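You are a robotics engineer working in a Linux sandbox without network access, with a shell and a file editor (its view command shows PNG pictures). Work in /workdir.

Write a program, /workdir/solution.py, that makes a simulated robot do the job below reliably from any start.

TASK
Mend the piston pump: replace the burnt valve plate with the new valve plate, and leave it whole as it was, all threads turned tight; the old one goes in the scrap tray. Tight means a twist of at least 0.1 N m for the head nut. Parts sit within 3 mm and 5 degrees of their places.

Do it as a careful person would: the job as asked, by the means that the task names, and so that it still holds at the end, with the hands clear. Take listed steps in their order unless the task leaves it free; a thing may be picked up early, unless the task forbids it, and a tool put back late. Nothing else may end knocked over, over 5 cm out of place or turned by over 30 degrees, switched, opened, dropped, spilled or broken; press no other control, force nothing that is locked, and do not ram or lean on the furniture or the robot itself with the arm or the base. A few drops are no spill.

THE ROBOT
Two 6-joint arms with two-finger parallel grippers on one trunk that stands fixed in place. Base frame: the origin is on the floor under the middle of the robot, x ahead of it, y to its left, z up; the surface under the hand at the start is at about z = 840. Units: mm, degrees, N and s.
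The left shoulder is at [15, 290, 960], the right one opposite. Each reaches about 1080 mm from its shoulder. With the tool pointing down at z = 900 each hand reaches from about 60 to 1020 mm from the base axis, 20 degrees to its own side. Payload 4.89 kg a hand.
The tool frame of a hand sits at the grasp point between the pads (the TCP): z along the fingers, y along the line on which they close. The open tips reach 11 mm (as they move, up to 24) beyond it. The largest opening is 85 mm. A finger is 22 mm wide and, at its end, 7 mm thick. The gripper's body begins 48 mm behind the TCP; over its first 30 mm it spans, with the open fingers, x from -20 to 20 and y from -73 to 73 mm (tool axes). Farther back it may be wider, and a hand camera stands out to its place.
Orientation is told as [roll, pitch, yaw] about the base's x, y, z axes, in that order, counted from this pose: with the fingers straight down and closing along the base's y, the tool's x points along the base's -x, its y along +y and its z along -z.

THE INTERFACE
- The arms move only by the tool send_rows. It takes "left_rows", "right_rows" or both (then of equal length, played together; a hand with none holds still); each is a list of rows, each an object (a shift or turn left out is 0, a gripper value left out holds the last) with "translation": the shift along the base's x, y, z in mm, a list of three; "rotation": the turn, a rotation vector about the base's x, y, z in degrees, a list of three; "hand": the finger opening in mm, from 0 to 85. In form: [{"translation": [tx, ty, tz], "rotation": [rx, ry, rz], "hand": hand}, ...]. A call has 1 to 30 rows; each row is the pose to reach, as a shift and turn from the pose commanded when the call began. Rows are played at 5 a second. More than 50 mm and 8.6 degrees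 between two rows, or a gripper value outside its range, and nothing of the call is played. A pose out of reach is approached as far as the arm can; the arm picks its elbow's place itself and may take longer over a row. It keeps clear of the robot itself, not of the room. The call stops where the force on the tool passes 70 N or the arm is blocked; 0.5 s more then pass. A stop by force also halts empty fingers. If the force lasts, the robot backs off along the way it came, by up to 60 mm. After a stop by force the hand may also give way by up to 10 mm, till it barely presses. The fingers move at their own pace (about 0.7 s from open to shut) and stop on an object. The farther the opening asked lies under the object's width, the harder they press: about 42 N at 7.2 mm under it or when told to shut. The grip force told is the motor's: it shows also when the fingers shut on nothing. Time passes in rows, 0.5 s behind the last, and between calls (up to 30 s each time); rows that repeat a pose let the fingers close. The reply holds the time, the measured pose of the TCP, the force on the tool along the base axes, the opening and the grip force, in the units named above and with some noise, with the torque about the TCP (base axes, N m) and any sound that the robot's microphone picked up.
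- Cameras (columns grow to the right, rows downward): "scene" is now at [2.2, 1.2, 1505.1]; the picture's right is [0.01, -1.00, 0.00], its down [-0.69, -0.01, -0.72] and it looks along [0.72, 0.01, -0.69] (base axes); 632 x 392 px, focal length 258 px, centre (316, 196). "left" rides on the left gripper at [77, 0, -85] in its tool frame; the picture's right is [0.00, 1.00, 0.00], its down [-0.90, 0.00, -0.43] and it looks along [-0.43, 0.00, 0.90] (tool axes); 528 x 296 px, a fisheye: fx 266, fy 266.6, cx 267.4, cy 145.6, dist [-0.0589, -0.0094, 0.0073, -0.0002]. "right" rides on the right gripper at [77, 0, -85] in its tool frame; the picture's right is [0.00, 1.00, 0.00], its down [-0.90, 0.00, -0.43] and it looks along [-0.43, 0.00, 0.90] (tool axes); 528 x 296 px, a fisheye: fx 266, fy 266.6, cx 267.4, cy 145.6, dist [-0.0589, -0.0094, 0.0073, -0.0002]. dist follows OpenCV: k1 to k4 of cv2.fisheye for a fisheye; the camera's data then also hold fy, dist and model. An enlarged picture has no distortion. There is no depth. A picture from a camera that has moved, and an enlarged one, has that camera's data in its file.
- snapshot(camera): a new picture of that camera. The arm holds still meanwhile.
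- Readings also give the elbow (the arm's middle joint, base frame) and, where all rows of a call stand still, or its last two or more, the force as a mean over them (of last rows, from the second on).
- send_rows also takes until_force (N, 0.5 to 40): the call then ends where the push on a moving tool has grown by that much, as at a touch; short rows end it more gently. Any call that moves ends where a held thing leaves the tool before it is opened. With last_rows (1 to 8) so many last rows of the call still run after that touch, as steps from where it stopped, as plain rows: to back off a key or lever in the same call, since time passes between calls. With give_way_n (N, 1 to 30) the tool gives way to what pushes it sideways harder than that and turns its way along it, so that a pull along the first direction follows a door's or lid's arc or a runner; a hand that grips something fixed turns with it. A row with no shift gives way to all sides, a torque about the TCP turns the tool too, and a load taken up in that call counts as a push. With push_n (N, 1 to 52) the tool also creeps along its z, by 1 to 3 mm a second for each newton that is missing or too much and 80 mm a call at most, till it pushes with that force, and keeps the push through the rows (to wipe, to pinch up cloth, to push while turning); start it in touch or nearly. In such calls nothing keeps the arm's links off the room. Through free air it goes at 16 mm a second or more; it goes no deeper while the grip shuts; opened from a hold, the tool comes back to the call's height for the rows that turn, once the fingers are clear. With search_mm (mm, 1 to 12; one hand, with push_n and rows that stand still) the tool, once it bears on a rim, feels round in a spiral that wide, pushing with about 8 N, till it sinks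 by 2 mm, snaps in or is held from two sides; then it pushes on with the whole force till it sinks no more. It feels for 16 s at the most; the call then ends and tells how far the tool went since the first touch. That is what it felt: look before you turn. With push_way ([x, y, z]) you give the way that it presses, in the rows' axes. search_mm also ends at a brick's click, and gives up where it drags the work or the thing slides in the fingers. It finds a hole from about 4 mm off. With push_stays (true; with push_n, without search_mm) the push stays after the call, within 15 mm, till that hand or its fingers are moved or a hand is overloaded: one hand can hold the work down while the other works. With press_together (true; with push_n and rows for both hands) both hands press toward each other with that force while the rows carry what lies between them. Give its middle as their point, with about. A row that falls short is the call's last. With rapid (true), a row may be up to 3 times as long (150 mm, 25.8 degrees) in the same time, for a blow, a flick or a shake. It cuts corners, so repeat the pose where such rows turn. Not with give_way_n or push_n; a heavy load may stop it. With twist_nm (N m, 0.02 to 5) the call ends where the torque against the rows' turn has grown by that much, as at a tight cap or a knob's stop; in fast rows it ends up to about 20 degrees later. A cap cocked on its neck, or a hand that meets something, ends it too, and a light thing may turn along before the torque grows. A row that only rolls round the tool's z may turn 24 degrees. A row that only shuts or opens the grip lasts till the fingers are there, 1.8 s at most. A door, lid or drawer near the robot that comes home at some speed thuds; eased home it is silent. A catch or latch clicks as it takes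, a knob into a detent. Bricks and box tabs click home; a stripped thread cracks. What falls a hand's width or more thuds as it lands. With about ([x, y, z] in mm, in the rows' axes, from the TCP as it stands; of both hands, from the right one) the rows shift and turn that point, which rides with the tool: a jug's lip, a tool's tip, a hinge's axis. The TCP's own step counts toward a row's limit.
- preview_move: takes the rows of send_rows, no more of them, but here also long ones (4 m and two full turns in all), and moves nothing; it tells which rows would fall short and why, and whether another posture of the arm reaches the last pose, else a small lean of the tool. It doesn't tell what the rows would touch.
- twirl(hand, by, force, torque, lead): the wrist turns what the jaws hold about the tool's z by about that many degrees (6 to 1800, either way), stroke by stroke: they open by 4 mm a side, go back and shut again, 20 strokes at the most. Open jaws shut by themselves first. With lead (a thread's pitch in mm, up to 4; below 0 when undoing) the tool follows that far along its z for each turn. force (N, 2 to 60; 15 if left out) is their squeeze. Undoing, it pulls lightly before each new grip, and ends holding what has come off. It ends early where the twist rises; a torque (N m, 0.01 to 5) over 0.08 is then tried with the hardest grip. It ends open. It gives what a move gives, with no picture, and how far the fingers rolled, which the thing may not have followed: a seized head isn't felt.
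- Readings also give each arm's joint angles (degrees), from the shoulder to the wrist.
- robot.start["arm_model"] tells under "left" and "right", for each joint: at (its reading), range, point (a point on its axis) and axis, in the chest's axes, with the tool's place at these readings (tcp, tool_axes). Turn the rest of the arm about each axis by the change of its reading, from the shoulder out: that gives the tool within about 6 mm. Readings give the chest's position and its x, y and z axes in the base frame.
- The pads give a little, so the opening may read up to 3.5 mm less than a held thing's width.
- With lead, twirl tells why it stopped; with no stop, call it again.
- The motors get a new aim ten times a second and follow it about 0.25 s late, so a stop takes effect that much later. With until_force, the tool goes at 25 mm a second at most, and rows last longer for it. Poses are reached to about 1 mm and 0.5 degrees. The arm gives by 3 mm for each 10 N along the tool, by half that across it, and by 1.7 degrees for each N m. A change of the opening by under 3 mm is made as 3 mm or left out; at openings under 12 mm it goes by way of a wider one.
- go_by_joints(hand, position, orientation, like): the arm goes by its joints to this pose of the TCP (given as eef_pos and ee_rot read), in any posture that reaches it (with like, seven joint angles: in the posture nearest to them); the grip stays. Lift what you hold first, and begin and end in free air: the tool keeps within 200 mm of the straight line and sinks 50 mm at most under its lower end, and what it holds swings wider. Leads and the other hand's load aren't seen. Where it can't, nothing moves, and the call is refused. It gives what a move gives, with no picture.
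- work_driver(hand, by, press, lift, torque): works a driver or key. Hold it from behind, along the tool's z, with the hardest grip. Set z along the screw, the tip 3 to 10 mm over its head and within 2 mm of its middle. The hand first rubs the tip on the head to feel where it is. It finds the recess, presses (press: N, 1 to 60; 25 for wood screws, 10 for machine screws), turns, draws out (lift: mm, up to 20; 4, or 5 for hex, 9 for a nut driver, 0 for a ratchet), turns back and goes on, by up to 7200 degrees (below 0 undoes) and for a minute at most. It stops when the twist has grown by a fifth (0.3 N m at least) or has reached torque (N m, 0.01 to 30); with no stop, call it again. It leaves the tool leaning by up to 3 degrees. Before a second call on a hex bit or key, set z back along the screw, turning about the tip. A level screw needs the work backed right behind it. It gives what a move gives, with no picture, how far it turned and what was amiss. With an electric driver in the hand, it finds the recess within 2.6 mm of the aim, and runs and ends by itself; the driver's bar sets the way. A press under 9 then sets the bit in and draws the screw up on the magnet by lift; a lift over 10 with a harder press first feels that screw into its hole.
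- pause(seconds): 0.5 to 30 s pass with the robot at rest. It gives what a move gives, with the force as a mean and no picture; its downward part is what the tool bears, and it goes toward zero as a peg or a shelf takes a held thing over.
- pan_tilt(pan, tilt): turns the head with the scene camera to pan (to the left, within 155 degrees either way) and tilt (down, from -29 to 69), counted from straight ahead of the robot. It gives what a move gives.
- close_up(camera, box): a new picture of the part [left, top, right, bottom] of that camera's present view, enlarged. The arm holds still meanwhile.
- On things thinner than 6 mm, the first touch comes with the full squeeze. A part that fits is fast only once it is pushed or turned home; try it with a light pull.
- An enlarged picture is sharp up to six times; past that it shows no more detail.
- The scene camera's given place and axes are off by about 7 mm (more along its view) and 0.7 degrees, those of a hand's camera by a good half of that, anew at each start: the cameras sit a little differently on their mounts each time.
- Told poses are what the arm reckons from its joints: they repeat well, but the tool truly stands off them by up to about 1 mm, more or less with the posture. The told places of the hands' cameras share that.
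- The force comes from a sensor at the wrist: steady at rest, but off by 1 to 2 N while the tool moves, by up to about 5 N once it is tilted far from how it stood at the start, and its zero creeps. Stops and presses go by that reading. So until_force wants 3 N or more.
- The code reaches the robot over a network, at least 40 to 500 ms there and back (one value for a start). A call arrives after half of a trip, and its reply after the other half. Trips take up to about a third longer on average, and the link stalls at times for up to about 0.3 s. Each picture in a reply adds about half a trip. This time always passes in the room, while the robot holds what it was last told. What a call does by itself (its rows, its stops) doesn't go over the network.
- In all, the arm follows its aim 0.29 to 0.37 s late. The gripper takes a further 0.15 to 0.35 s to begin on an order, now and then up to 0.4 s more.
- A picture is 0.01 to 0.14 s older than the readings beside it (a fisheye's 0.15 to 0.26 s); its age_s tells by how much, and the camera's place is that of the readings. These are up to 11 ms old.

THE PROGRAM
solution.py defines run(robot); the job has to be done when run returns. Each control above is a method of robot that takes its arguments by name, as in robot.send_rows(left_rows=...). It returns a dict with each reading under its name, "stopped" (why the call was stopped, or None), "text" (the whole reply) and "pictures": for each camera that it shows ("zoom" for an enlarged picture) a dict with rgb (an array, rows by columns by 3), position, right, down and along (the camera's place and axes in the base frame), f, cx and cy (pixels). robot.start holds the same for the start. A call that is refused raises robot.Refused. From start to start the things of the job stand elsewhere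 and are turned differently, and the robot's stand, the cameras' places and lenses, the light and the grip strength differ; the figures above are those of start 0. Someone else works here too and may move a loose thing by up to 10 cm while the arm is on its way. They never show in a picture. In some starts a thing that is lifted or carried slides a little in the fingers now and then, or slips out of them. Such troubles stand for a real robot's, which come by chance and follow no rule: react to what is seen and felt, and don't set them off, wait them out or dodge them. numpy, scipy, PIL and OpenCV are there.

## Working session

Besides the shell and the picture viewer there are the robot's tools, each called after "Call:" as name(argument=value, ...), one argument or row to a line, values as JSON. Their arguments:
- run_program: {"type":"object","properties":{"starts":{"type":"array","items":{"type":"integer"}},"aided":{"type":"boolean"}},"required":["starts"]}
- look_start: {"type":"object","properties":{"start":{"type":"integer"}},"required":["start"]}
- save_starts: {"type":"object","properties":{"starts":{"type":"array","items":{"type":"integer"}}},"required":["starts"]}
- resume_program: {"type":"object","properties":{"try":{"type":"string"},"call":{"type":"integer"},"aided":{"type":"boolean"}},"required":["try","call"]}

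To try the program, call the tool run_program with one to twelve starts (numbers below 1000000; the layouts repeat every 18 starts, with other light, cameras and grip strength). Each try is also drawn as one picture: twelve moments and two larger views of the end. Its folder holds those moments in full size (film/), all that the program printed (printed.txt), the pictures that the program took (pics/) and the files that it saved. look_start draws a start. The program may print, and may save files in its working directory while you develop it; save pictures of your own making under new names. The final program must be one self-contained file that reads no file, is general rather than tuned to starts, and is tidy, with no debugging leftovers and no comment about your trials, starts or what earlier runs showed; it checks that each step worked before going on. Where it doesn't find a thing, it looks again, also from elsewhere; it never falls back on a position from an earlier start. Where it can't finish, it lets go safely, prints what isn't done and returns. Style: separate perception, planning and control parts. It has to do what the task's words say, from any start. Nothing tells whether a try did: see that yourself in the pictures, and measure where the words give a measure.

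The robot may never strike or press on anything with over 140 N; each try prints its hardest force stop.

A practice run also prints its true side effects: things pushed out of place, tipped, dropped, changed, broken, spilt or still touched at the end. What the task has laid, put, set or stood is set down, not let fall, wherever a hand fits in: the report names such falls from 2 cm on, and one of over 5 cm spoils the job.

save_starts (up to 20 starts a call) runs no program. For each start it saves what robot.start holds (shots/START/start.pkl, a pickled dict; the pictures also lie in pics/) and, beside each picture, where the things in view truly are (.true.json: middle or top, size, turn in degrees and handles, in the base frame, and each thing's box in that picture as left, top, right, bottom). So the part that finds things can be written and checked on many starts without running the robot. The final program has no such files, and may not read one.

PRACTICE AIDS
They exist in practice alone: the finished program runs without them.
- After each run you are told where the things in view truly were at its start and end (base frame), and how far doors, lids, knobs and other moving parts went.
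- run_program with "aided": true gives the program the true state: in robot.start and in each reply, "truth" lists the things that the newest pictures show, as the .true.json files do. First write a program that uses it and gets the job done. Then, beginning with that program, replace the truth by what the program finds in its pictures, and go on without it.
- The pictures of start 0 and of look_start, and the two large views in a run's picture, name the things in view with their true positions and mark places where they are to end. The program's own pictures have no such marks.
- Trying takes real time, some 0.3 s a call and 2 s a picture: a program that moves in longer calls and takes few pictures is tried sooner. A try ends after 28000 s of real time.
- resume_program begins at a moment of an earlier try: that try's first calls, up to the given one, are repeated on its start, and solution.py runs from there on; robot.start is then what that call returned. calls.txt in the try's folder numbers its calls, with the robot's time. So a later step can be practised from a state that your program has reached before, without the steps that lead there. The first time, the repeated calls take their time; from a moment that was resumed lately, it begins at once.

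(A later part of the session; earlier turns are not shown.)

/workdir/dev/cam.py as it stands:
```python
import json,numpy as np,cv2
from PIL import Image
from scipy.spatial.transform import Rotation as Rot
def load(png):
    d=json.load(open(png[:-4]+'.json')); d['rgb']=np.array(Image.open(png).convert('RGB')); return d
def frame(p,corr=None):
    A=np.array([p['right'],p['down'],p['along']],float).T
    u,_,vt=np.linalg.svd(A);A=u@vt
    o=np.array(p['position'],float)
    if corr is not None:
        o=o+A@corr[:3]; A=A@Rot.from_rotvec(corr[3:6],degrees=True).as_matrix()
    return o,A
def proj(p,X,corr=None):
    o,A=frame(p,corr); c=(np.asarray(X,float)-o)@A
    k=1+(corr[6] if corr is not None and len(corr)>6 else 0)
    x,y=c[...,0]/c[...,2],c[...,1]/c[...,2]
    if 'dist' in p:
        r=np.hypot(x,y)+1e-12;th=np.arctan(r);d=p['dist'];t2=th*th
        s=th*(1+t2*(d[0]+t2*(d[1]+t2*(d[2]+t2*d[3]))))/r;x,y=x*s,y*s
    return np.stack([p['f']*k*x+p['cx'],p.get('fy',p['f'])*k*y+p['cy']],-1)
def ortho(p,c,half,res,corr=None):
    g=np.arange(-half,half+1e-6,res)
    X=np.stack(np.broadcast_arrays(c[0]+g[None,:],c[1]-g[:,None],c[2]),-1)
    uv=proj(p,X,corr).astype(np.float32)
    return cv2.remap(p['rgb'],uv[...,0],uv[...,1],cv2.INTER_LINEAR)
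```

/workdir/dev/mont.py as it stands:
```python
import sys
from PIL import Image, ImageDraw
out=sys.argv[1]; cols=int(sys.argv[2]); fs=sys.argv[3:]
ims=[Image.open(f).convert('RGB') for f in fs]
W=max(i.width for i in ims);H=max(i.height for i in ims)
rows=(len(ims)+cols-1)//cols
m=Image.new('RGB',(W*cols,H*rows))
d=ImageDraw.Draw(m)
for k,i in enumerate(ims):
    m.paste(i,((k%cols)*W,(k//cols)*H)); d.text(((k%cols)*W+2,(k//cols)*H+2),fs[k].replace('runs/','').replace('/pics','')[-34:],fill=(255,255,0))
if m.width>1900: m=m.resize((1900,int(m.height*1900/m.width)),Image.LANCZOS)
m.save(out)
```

```bash
cd /workdir; cat > dev/lay.py <<'E'
import json,pickle,numpy as np,glob
for s in range(18):
    T={}
    for f in glob.glob(f'shots/{s}/pics/*.true.json'):
        for t in json.load(open(f))['things']:
            if t['name']=='head nut':
                T.setdefault('nuts',set()).add((tuple(t['centre']),t['yaw']))
            else: T[t['name']]=t
    d=pickle.load(open(f'shots/{s}/start.pkl','rb'))
    h=T['pad head'];C=np.array(h['centre'][:2]);a=np.radians(h['yaw']-180);R=np.array([[np.cos(a),-np.sin(a)],[np.sin(a),np.cos(a)]])
    loc=lambda t:np.round((np.array(t['centre'][:2])-C)@R).astype(int).tolist()
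    p=T.get('valve plate');l=T.get('piston pump leaflet')
    print(s,'pump',h['centre'],h['yaw'],'plate',p and (p['centre'][:2],p['yaw'],loc(p)),'tray',loc(T['scrap tray']),T['scrap tray']['yaw'],'leaf',l and (loc(l),l['yaw']),'L',d['left_eef_pos'],'R',d['right_eef_pos'],d['chest position'],d['head pan, tilt'])
    print('     nuts',[(np.round((np.array(c[:2])-C)@R).tolist(),y) for c,y in T.get('nuts',[])],[ (k,loc(v)) for k,v in T.items() if k not in('nuts','pad head','valve plate','piston pump leaflet','scrap tray','scrap') and 'centre' in v])
E
python3 dev/lay.py
```

```text
0 pump [725.0, -100.0, 1000.0] 180.0 plate ([935.0, -65.0], -164.0, [210, 35]) tray [-183, 75] 180.0 leaf ([35, -275], 178.0) L [452.5, 142.0, 1222.2] R [463.0, -315.7, 1228.4] [0.0, 0.2, 960.0] [0.8, 43.8]
     nuts [([-34.0, 28.0], -180.0), ([-28.0, -34.0], -180.0), ([28.0, -34.0], -180.0)] [('vice jaw', [-465, 10])]
1 pump [725.0, 0.0, 1000.0] 180.0 plate ([892.0, 67.0], 78.0, [167, 67]) tray [-183, 75] 180.0 leaf None L [435.9, 186.1, 1243.7] R [435.6, -187.9, 1235.6] [-0.1, -0.1, 960.1] [1.0, 43.4]
     nuts [([28.0, -34.0], -180.0), ([-28.0, -34.0], -180.0), ([34.0, 28.0], -180.0), ([-34.0, 28.0], -180.0)] [('vice jaw', [-465, 10])]Traceback (most recent call last):
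  File "/workdir/dev/lay.py", line 13, in <module>
    print(s,'pump',h['centre'],h['yaw'],'plate',p and (p['centre'][:2],p['yaw'],loc(p)),'tray',loc(T['scrap tray']),T['scrap tray']['yaw'],'leaf',l and (loc(l),l['yaw']),'L',d['left_eef_pos'],'R',d['right_eef_pos'],d['chest position'],d['head pan, tilt'])
                                                                                                   ~^^^^^^^^^^^^^^
KeyError: 'scrap tray'
```

View /workdir/pics/m1.png

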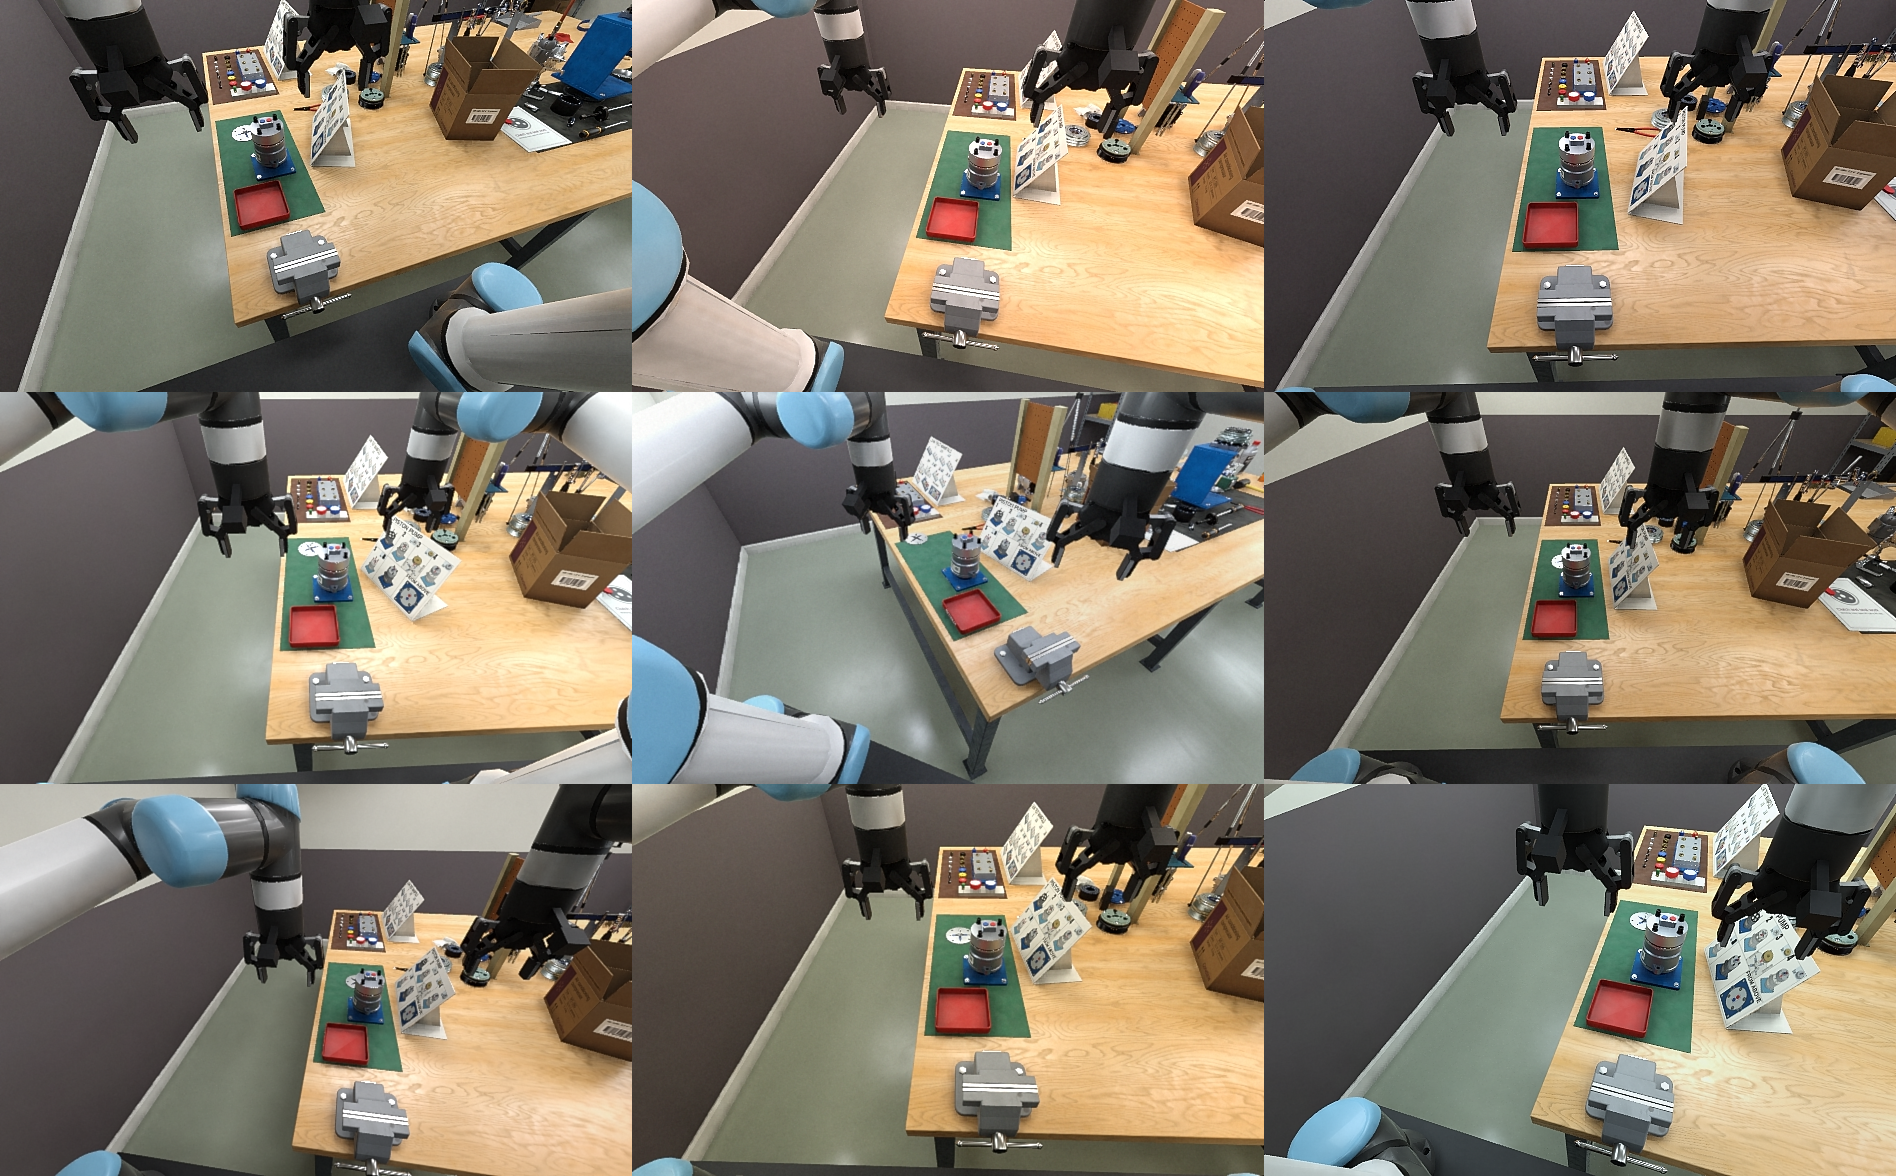

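```bash
cd /workdir; python3 dev/mont.py pics/b.png 3 runs/004_start0/pics/*zoom.png
```

```text
(no output)
```

View /workdir/pics/b.png

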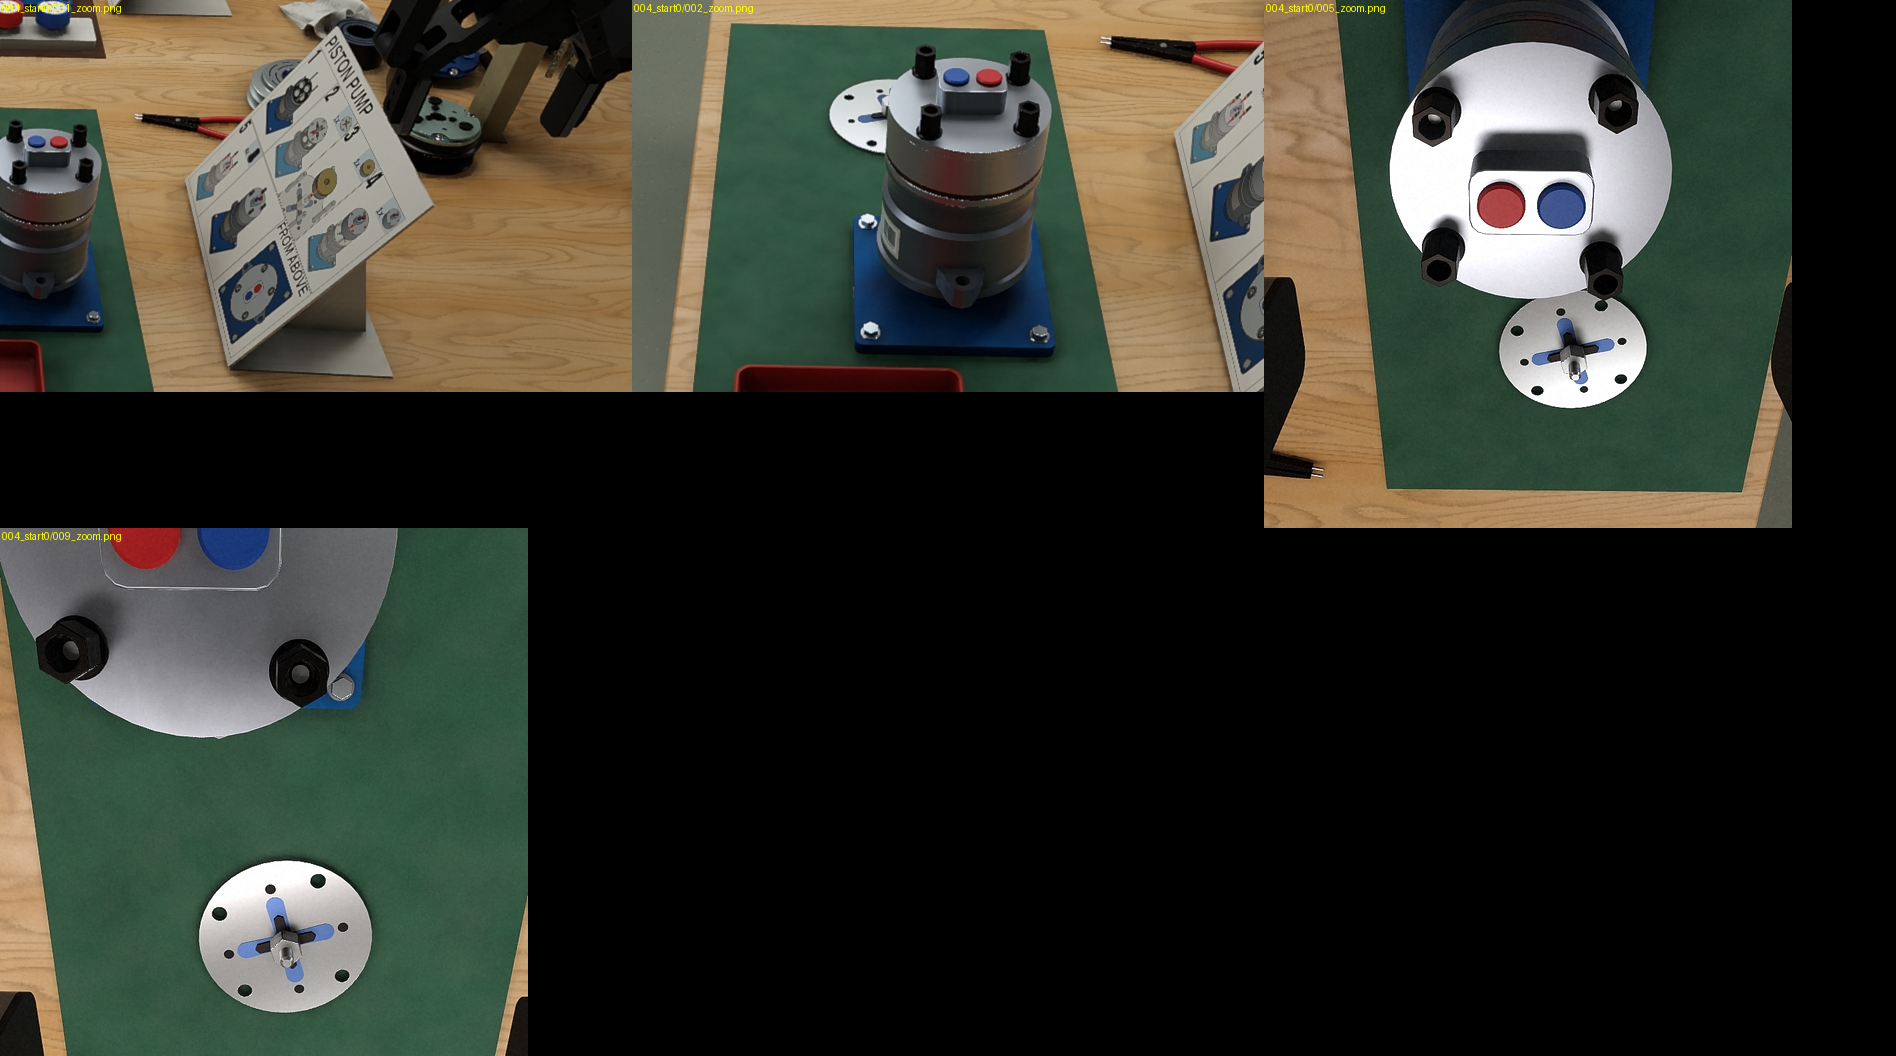

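```bash
cd /workdir; sed -i "s/'tray',loc(T\['scrap tray'\]),T\['scrap tray'\]\['yaw'\]/'tray',T.get('scrap tray') and (loc(T['scrap tray']),T['scrap tray']['yaw'])/" dev/lay.py; python3 dev/lay.py
```

```text
0 pump [725.0, -100.0, 1000.0] 180.0 plate ([935.0, -65.0], -164.0, [210, 35]) tray ([-183, 75], 180.0) leaf ([35, -275], 178.0) L [452.5, 142.0, 1222.2] R [463.0, -315.7, 1228.4] [0.0, 0.2, 960.0] [0.8, 43.8]
     nuts [([-34.0, 28.0], -180.0), ([-28.0, -34.0], -180.0), ([28.0, -34.0], -180.0)] [('vice jaw', [-465, 10])]
1 pump [725.0, 0.0, 1000.0] 180.0 plate ([892.0, 67.0], 78.0, [167, 67]) tray ([-183, 75], 180.0) leaf None L [435.9, 186.1, 1243.7] R [435.6, -187.9, 1235.6] [-0.1, -0.1, 960.1] [1.0, 43.4]
     nuts [([28.0, -34.0], -180.0), ([-28.0, -34.0], -180.0), ([34.0, 28.0], -180.0), ([-34.0, 28.0], -180.0)] [('vice jaw', [-465, 10])]
2 pump [725.0, 0.0, 1000.0] 180.0 plate ([896.0, -18.0], 178.0, [171, -18]) tray None leaf ([27, -272], -160.0) L [350.2, 167.2, 1309.4] R [498.0, -257.0, 1233.2] [0.1, 0.2, 960.0] [8.0, 45.5]
     nuts [([28.0, -34.0], 180.0), ([34.0, 28.0], 180.0), ([-28.0, -34.0], 180.0), ([-34.0, 28.0], 180.0)] [('burnt valve plate', [0, 0]), ('vice jaw', [-465, 10])]
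3 pump [725.0, -100.0, 1000.0] 180.0 plate ([941.0, -49.0], 92.0, [216, 51]) tray ([-183, 75], 180.0) leaf None L [379.6, 77.2, 1251.2] R [407.2, -242.3, 1265.8] [-0.1, 0.2, 960.0] [-3.7, 39.6]
     nuts [([-34.0, 28.0], 180.0), ([-28.0, -34.0], 180.0), ([34.0, 28.0], 180.0), ([28.0, -34.0], 180.0)] [('burnt valve plate', [0, 0]), ('vice jaw', [-465, 10]), ('vice screw bar', [-540, 10])]
4 pump [725.0, -100.0, 1000.0] 180.0 plate ([908.0, -38.0], 76.0, [183, 62]) tray None leaf None L [362.1, 138.9, 1286.5] R [343.3, -181.2, 1308.4] [0.0, 0.2, 959.9] [-7.0, 39.2]
     nuts [([-34.0, 28.0], -180.0), ([-28.0, -34.0], -180.0), ([34.0, 28.0], -180.0), ([28.0, -34.0], -180.0)] [('burnt valve plate', [0, 0]), ('vice jaw', [-465, 10])]
5 pump [725.0, -100.0, 1000.0] 180.0 plate ([903.0, -63.0], -22.0, [178, 37]) tray ([-183, 75], 180.0) leaf None L [458.8, 119.4, 1213.4] R [343.5, -180.8, 1287.9] [0.1, -0.1, 960.1] [-2.1, 43.6]
     nuts [([-34.0, 28.0], -180.0), ([-28.0, -34.0], -180.0), ([34.0, 28.0], -180.0), ([28.0, -34.0], -180.0)] [('burnt valve plate', [0, 0]), ('vice jaw', [-465, 10]), ('vice screw bar', [-540, 10])]
6 pump [725.0, -100.0, 1000.0] 180.0 plate ([911.0, -34.0], -131.0, [186, 66]) tray ([-183, 75], 180.0) leaf ([1, -253], 179.0) L [379.5, 82.3, 1225.4] R [490.1, -271.6, 1227.8] [-0.1, -0.0, 960.1] [0.8, 39.3]
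     nuts [([-34.0, 28.0], 180.0), ([-28.0, -34.0], 180.0), ([34.0, 28.0], 180.0), ([28.0, -34.0], 180.0)] [('burnt valve plate', [0, 0]), ('vice jaw', [-465, 10]), ('vice screw bar', [-540, 10])]
7 pump [725.0, -100.0, 1000.0] 180.0 plate ([900.0, -37.0], -90.0, [175, 63]) tray ([-183, 75], 180.0) leaf None L [462.0, 107.9, 1183.2] R [355.1, -156.7, 1272.2] [-0.1, 0.0, 960.1] [-4.3, 42.3]
     nuts [([-34.0, 28.0], -180.0), ([-28.0, -34.0], -180.0), ([34.0, 28.0], -180.0), ([28.0, -34.0], -180.0)] [('burnt valve plate', [0, 0]), ('vice jaw', [-465, 10]), ('vice screw bar', [-540, 10])]
8 pump [775.0, -100.0, 1000.0] 180.0 plate ([787.0, 34.0], -3.0, [12, 134]) tray None leaf None L [375.8, 96.4, 1237.0] R [395.8, -260.9, 1274.2] [-0.0, 0.2, 960.0] [-7.8, 42.3]
     nuts [([-28.0, -34.0], 180.0), ([-34.0, 28.0], 180.0), ([34.0, 28.0], 180.0), ([28.0, -34.0], 180.0)] [('burnt valve plate', [0, 0]), ('vice jaw', [-465, 10]), ('vice screw bar', [-540, 10])]
9 pump [725.0, -100.0, 1000.0] 180.0 plate ([946.0, -32.0], 99.0, [221, 68]) tray None leaf None L [378.5, 84.8, 1265.2] R [347.4, -172.4, 1307.7] [-0.0, -0.1, 959.8] [-19.1, 49.1]
     nuts [([-34.0, 28.0], -180.0), ([-28.0, -34.0], -180.0), ([34.0, 28.0], -180.0), ([28.0, -34.0], -180.0)] [('burnt valve plate', [0, 0]), ('vice jaw', [-465, 10])]
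10 pump [725.0, 0.0, 1000.0] 180.0 plate None tray ([-183, 75], 180.0) leaf None L [526.3, 290.0, 1215.9] R [372.0, -110.0, 1312.8] [-0.1, 0.1, 960.1] [8.3, 45.0]
     nuts [([28.0, -34.0], 180.0), ([34.0, 28.0], 180.0), ([-28.0, -34.0], 180.0), ([-34.0, 28.0], 180.0)] [('burnt valve plate', [0, 0]), ('vice jaw', [-465, 10])]
11 pump [725.0, 0.0, 1000.0] 180.0 plate ([928.0, 6.0], -104.0, [203, 6]) tray ([-183, 75], 180.0) leaf None L [442.0, 171.5, 1236.7] R [429.0, -202.1, 1266.2] [0.2, 0.1, 960.2] [-0.9, 45.3]
     nuts [([28.0, -34.0], 180.0), ([34.0, 28.0], 180.0), ([-28.0, -34.0], 180.0), ([-34.0, 28.0], 180.0)] [('burnt valve plate', [0, 0]), ('vice jaw', [-465, 10])]
12 pump [725.0, -100.0, 1000.0] 180.0 plate ([985.0, -28.0], -62.0, [260, 72]) tray ([-183, 75], 180.0) leaf ([6, -260], -156.0) L [379.8, 79.2, 1261.1] R [509.7, -232.9, 1221.6] [0.2, -0.1, 960.1] [-2.0, 43.0]
     nuts [([-34.0, 28.0], 180.0), ([-28.0, -34.0], 180.0), ([34.0, 28.0], 180.0), ([28.0, -34.0], 180.0)] [('burnt valve plate', [0, 0]), ('vice jaw', [-465, 10])]
13 pump [795.0, 230.0, 1000.0] -135.0 plate ([989.0, 527.0], -106.0, [347, 73]) tray ([-182, 75], -135.0) leaf None L [450.0, 333.9, 1207.1] R [381.7, -69.8, 1267.7] [0.0, -0.0, 960.0] [19.8, 40.8]
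     nuts [([-28.0, -34.0], -135.0), ([28.0, -34.0], -135.0), ([34.0, 28.0], -135.0), ([-33.0, 28.0], -135.0)] [('burnt valve plate', [0, 0]), ('vice jaw', [-465, 10]), ('vice screw bar', [-540, 9])]
14 pump [725.0, 0.0, 1000.0] 180.0 plate ([888.0, 60.0], -161.0, [163, 60]) tray ([-183, 75], 180.0) leaf None L [439.2, 179.6, 1260.7] R [358.7, -147.0, 1282.5] [0.2, 0.0, 960.0] [-0.1, 43.2]
     nuts [([28.0, -34.0], -180.0), ([-28.0, -34.0], -180.0), ([34.0, 28.0], -180.0), ([-34.0, 28.0], -180.0)] [('burnt valve plate', [0, 0]), ('vice jaw', [-465, 10])]
15 pump [725.0, -100.0, 1000.0] 180.0 plate ([915.0, -70.0], 136.0, [190, 30]) tray None leaf None L [370.8, 113.9, 1247.9] R [391.2, -268.6, 1284.0] [0.0, 0.1, 960.0] [7.2, 37.0]
     nuts [([-34.0, 28.0], 180.0), ([-28.0, -34.0], 180.0), ([34.0, 28.0], 180.0), ([28.0, -34.0], 180.0)] [('burnt valve plate', [0, 0]), ('vice jaw', [-465, 10])]
16 pump [725.0, -100.0, 1000.0] 180.0 plate ([923.0, -19.0], -177.0, [198, 81]) tray ([-183, 75], 180.0) leaf None L [460.6, 112.1, 1219.7] R [419.8, -220.3, 1281.9] [0.2, 0.1, 960.2] [1.8, 44.9]
     nuts [([-34.0, 28.0], 180.0), ([-28.0, -34.0], 180.0), ([34.0, 28.0], 180.0), ([28.0, -34.0], 180.0)] [('burnt valve plate', [0, 0]), ('vice jaw', [-465, 10])]
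17 pump [725.0, 0.0, 1000.0] 180.0 plate ([960.0, 68.0], 142.0, [235, 68]) tray None leaf None L [362.0, 138.6, 1267.2] R [372.3, -108.7, 1241.3] [0.1, -0.0, 959.8] [16.0, 45.4]
     nuts [([28.0, -34.0], 180.0), ([34.0, 28.0], 180.0), ([-28.0, -34.0], 180.0), ([-34.0, 28.0], 180.0)] [('burnt valve plate', [0, 0]), ('vice jaw', [-465, 10]), ('vice screw bar', [-540, 10])]
```

View /workdir/runs/004_start0/pics/004_right.png

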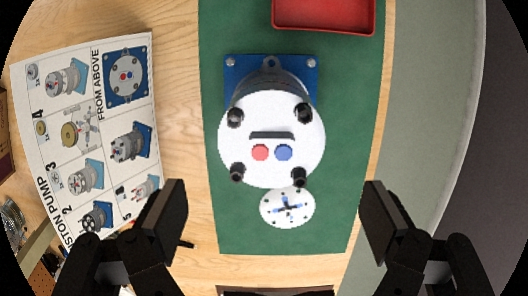

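```bash
cd /workdir; cat > dev/t3.py <<'E'
import sys;sys.path.insert(0,'dev')
from cam import *
ims=[]
for s in range(18):
    p=load(f'shots/{s}/pics/000_scene.png')
    im=ortho(p,(680,-80,841),520,4)
    f=im.astype(np.float32)+4
    n=f/f.sum(2,keepdims=True)
    ims.append(im)
    if s==13: C=np.array([795,230]);a=np.radians(45)
    else: C=np.array([725,0 if s in (1,2,10,11,14,17) else -100]);a=0
    if s==8: C[0]=775
    R=np.array([[np.cos(a),-np.sin(a)],[np.sin(a),np.cos(a)]])
    out=[]
    for nm,uv,z in (('mat',(-180,-60),842),('tray',(-183,75),846),('base',(-65,-35),854),('wood',(-300,-250),840),('floor',(-200,330),840),('vice',(-430,10),900)):
        q=proj(p,np.r_[C+R@uv,z]).round().astype(int);c=p['rgb'][q[1]-1:q[1]+2,q[0]-1:q[0]+2].reshape(-1,3).mean(0)
        out.append(f'{nm} {c.round().astype(int).tolist()}')
    print(s,*out)
Image.fromarray(np.vstack([np.hstack(ims[i:i+6]) for i in (0,6,12)])).save('pics/a.png')
E
python3 dev/t3.py
```

```text
0 mat [54, 89, 70] tray [170, 69, 66] base [21, 41, 56] wood [188, 157, 118] floor [127, 132, 120] vice [173, 177, 179]
1 mat [72, 116, 90] tray [214, 98, 92] base [11, 47, 86] wood [250, 224, 184] floor [163, 169, 147] vice [133, 135, 134]
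2 mat [70, 112, 86] tray [195, 65, 60] base [16, 54, 94] wood [238, 199, 154] floor [111, 112, 94] vice [154, 153, 152]
3 mat [66, 111, 85] tray [190, 70, 64] base [13, 39, 68] wood [228, 194, 141] floor [129, 136, 118] vice [187, 187, 186]
4 mat [46, 79, 67] tray [153, 66, 69] base [11, 42, 80] wood [176, 151, 121] floor [122, 128, 119] vice [76, 80, 86]
5 mat [68, 112, 81] tray [204, 80, 70] base [15, 48, 78] wood [242, 202, 143] floor [142, 147, 122] vice [196, 195, 184]
6 mat [49, 82, 62] tray [149, 49, 46] base [6, 21, 39] wood [176, 145, 105] floor [96, 100, 88] vice [143, 141, 135]
7 mat [49, 86, 72] tray [161, 65, 67] base [10, 40, 78] wood [193, 163, 130] floor [120, 125, 117] vice [114, 116, 122]
8 mat [72, 117, 89] tray [207, 84, 78] base [50, 86, 65] wood [231, 193, 147] floor [150, 154, 136] vice [159, 161, 159]
9 mat [59, 101, 78] tray [191, 85, 83] base [13, 46, 81] wood [225, 194, 153] floor [137, 144, 130] vice [191, 193, 194]
10 mat [90, 135, 104] tray [246, 93, 86] base [16, 57, 97] wood [255, 236, 185] floor [172, 166, 144] vice [221, 218, 216]
11 mat [63, 105, 86] tray [199, 76, 73] base [13, 51, 95] wood [239, 203, 166] floor [127, 132, 119] vice [154, 156, 162]
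12 mat [89, 139, 113] tray [227, 94, 91] base [46, 86, 132] wood [253, 227, 179] floor [159, 167, 153] vice [220, 222, 222]
13 mat [78, 126, 108] tray [206, 80, 83] base [61, 107, 90] wood [238, 215, 184] floor [116, 122, 114] vice [164, 169, 175]
14 mat [58, 95, 74] tray [175, 65, 61] base [24, 43, 65] wood [218, 184, 142] floor [126, 131, 114] vice [173, 174, 172]
15 mat [75, 119, 96] tray [197, 78, 75] base [20, 61, 108] wood [248, 211, 169] floor [112, 115, 100] vice [165, 167, 170]
16 mat [72, 116, 84] tray [205, 78, 68] base [19, 61, 99] wood [248, 206, 148] floor [143, 145, 122] vice [148, 147, 142]
17 mat [70, 123, 99] tray [204, 92, 90] base [18, 55, 97] wood [222, 204, 164] floor [139, 154, 141] vice [241, 248, 249]
```

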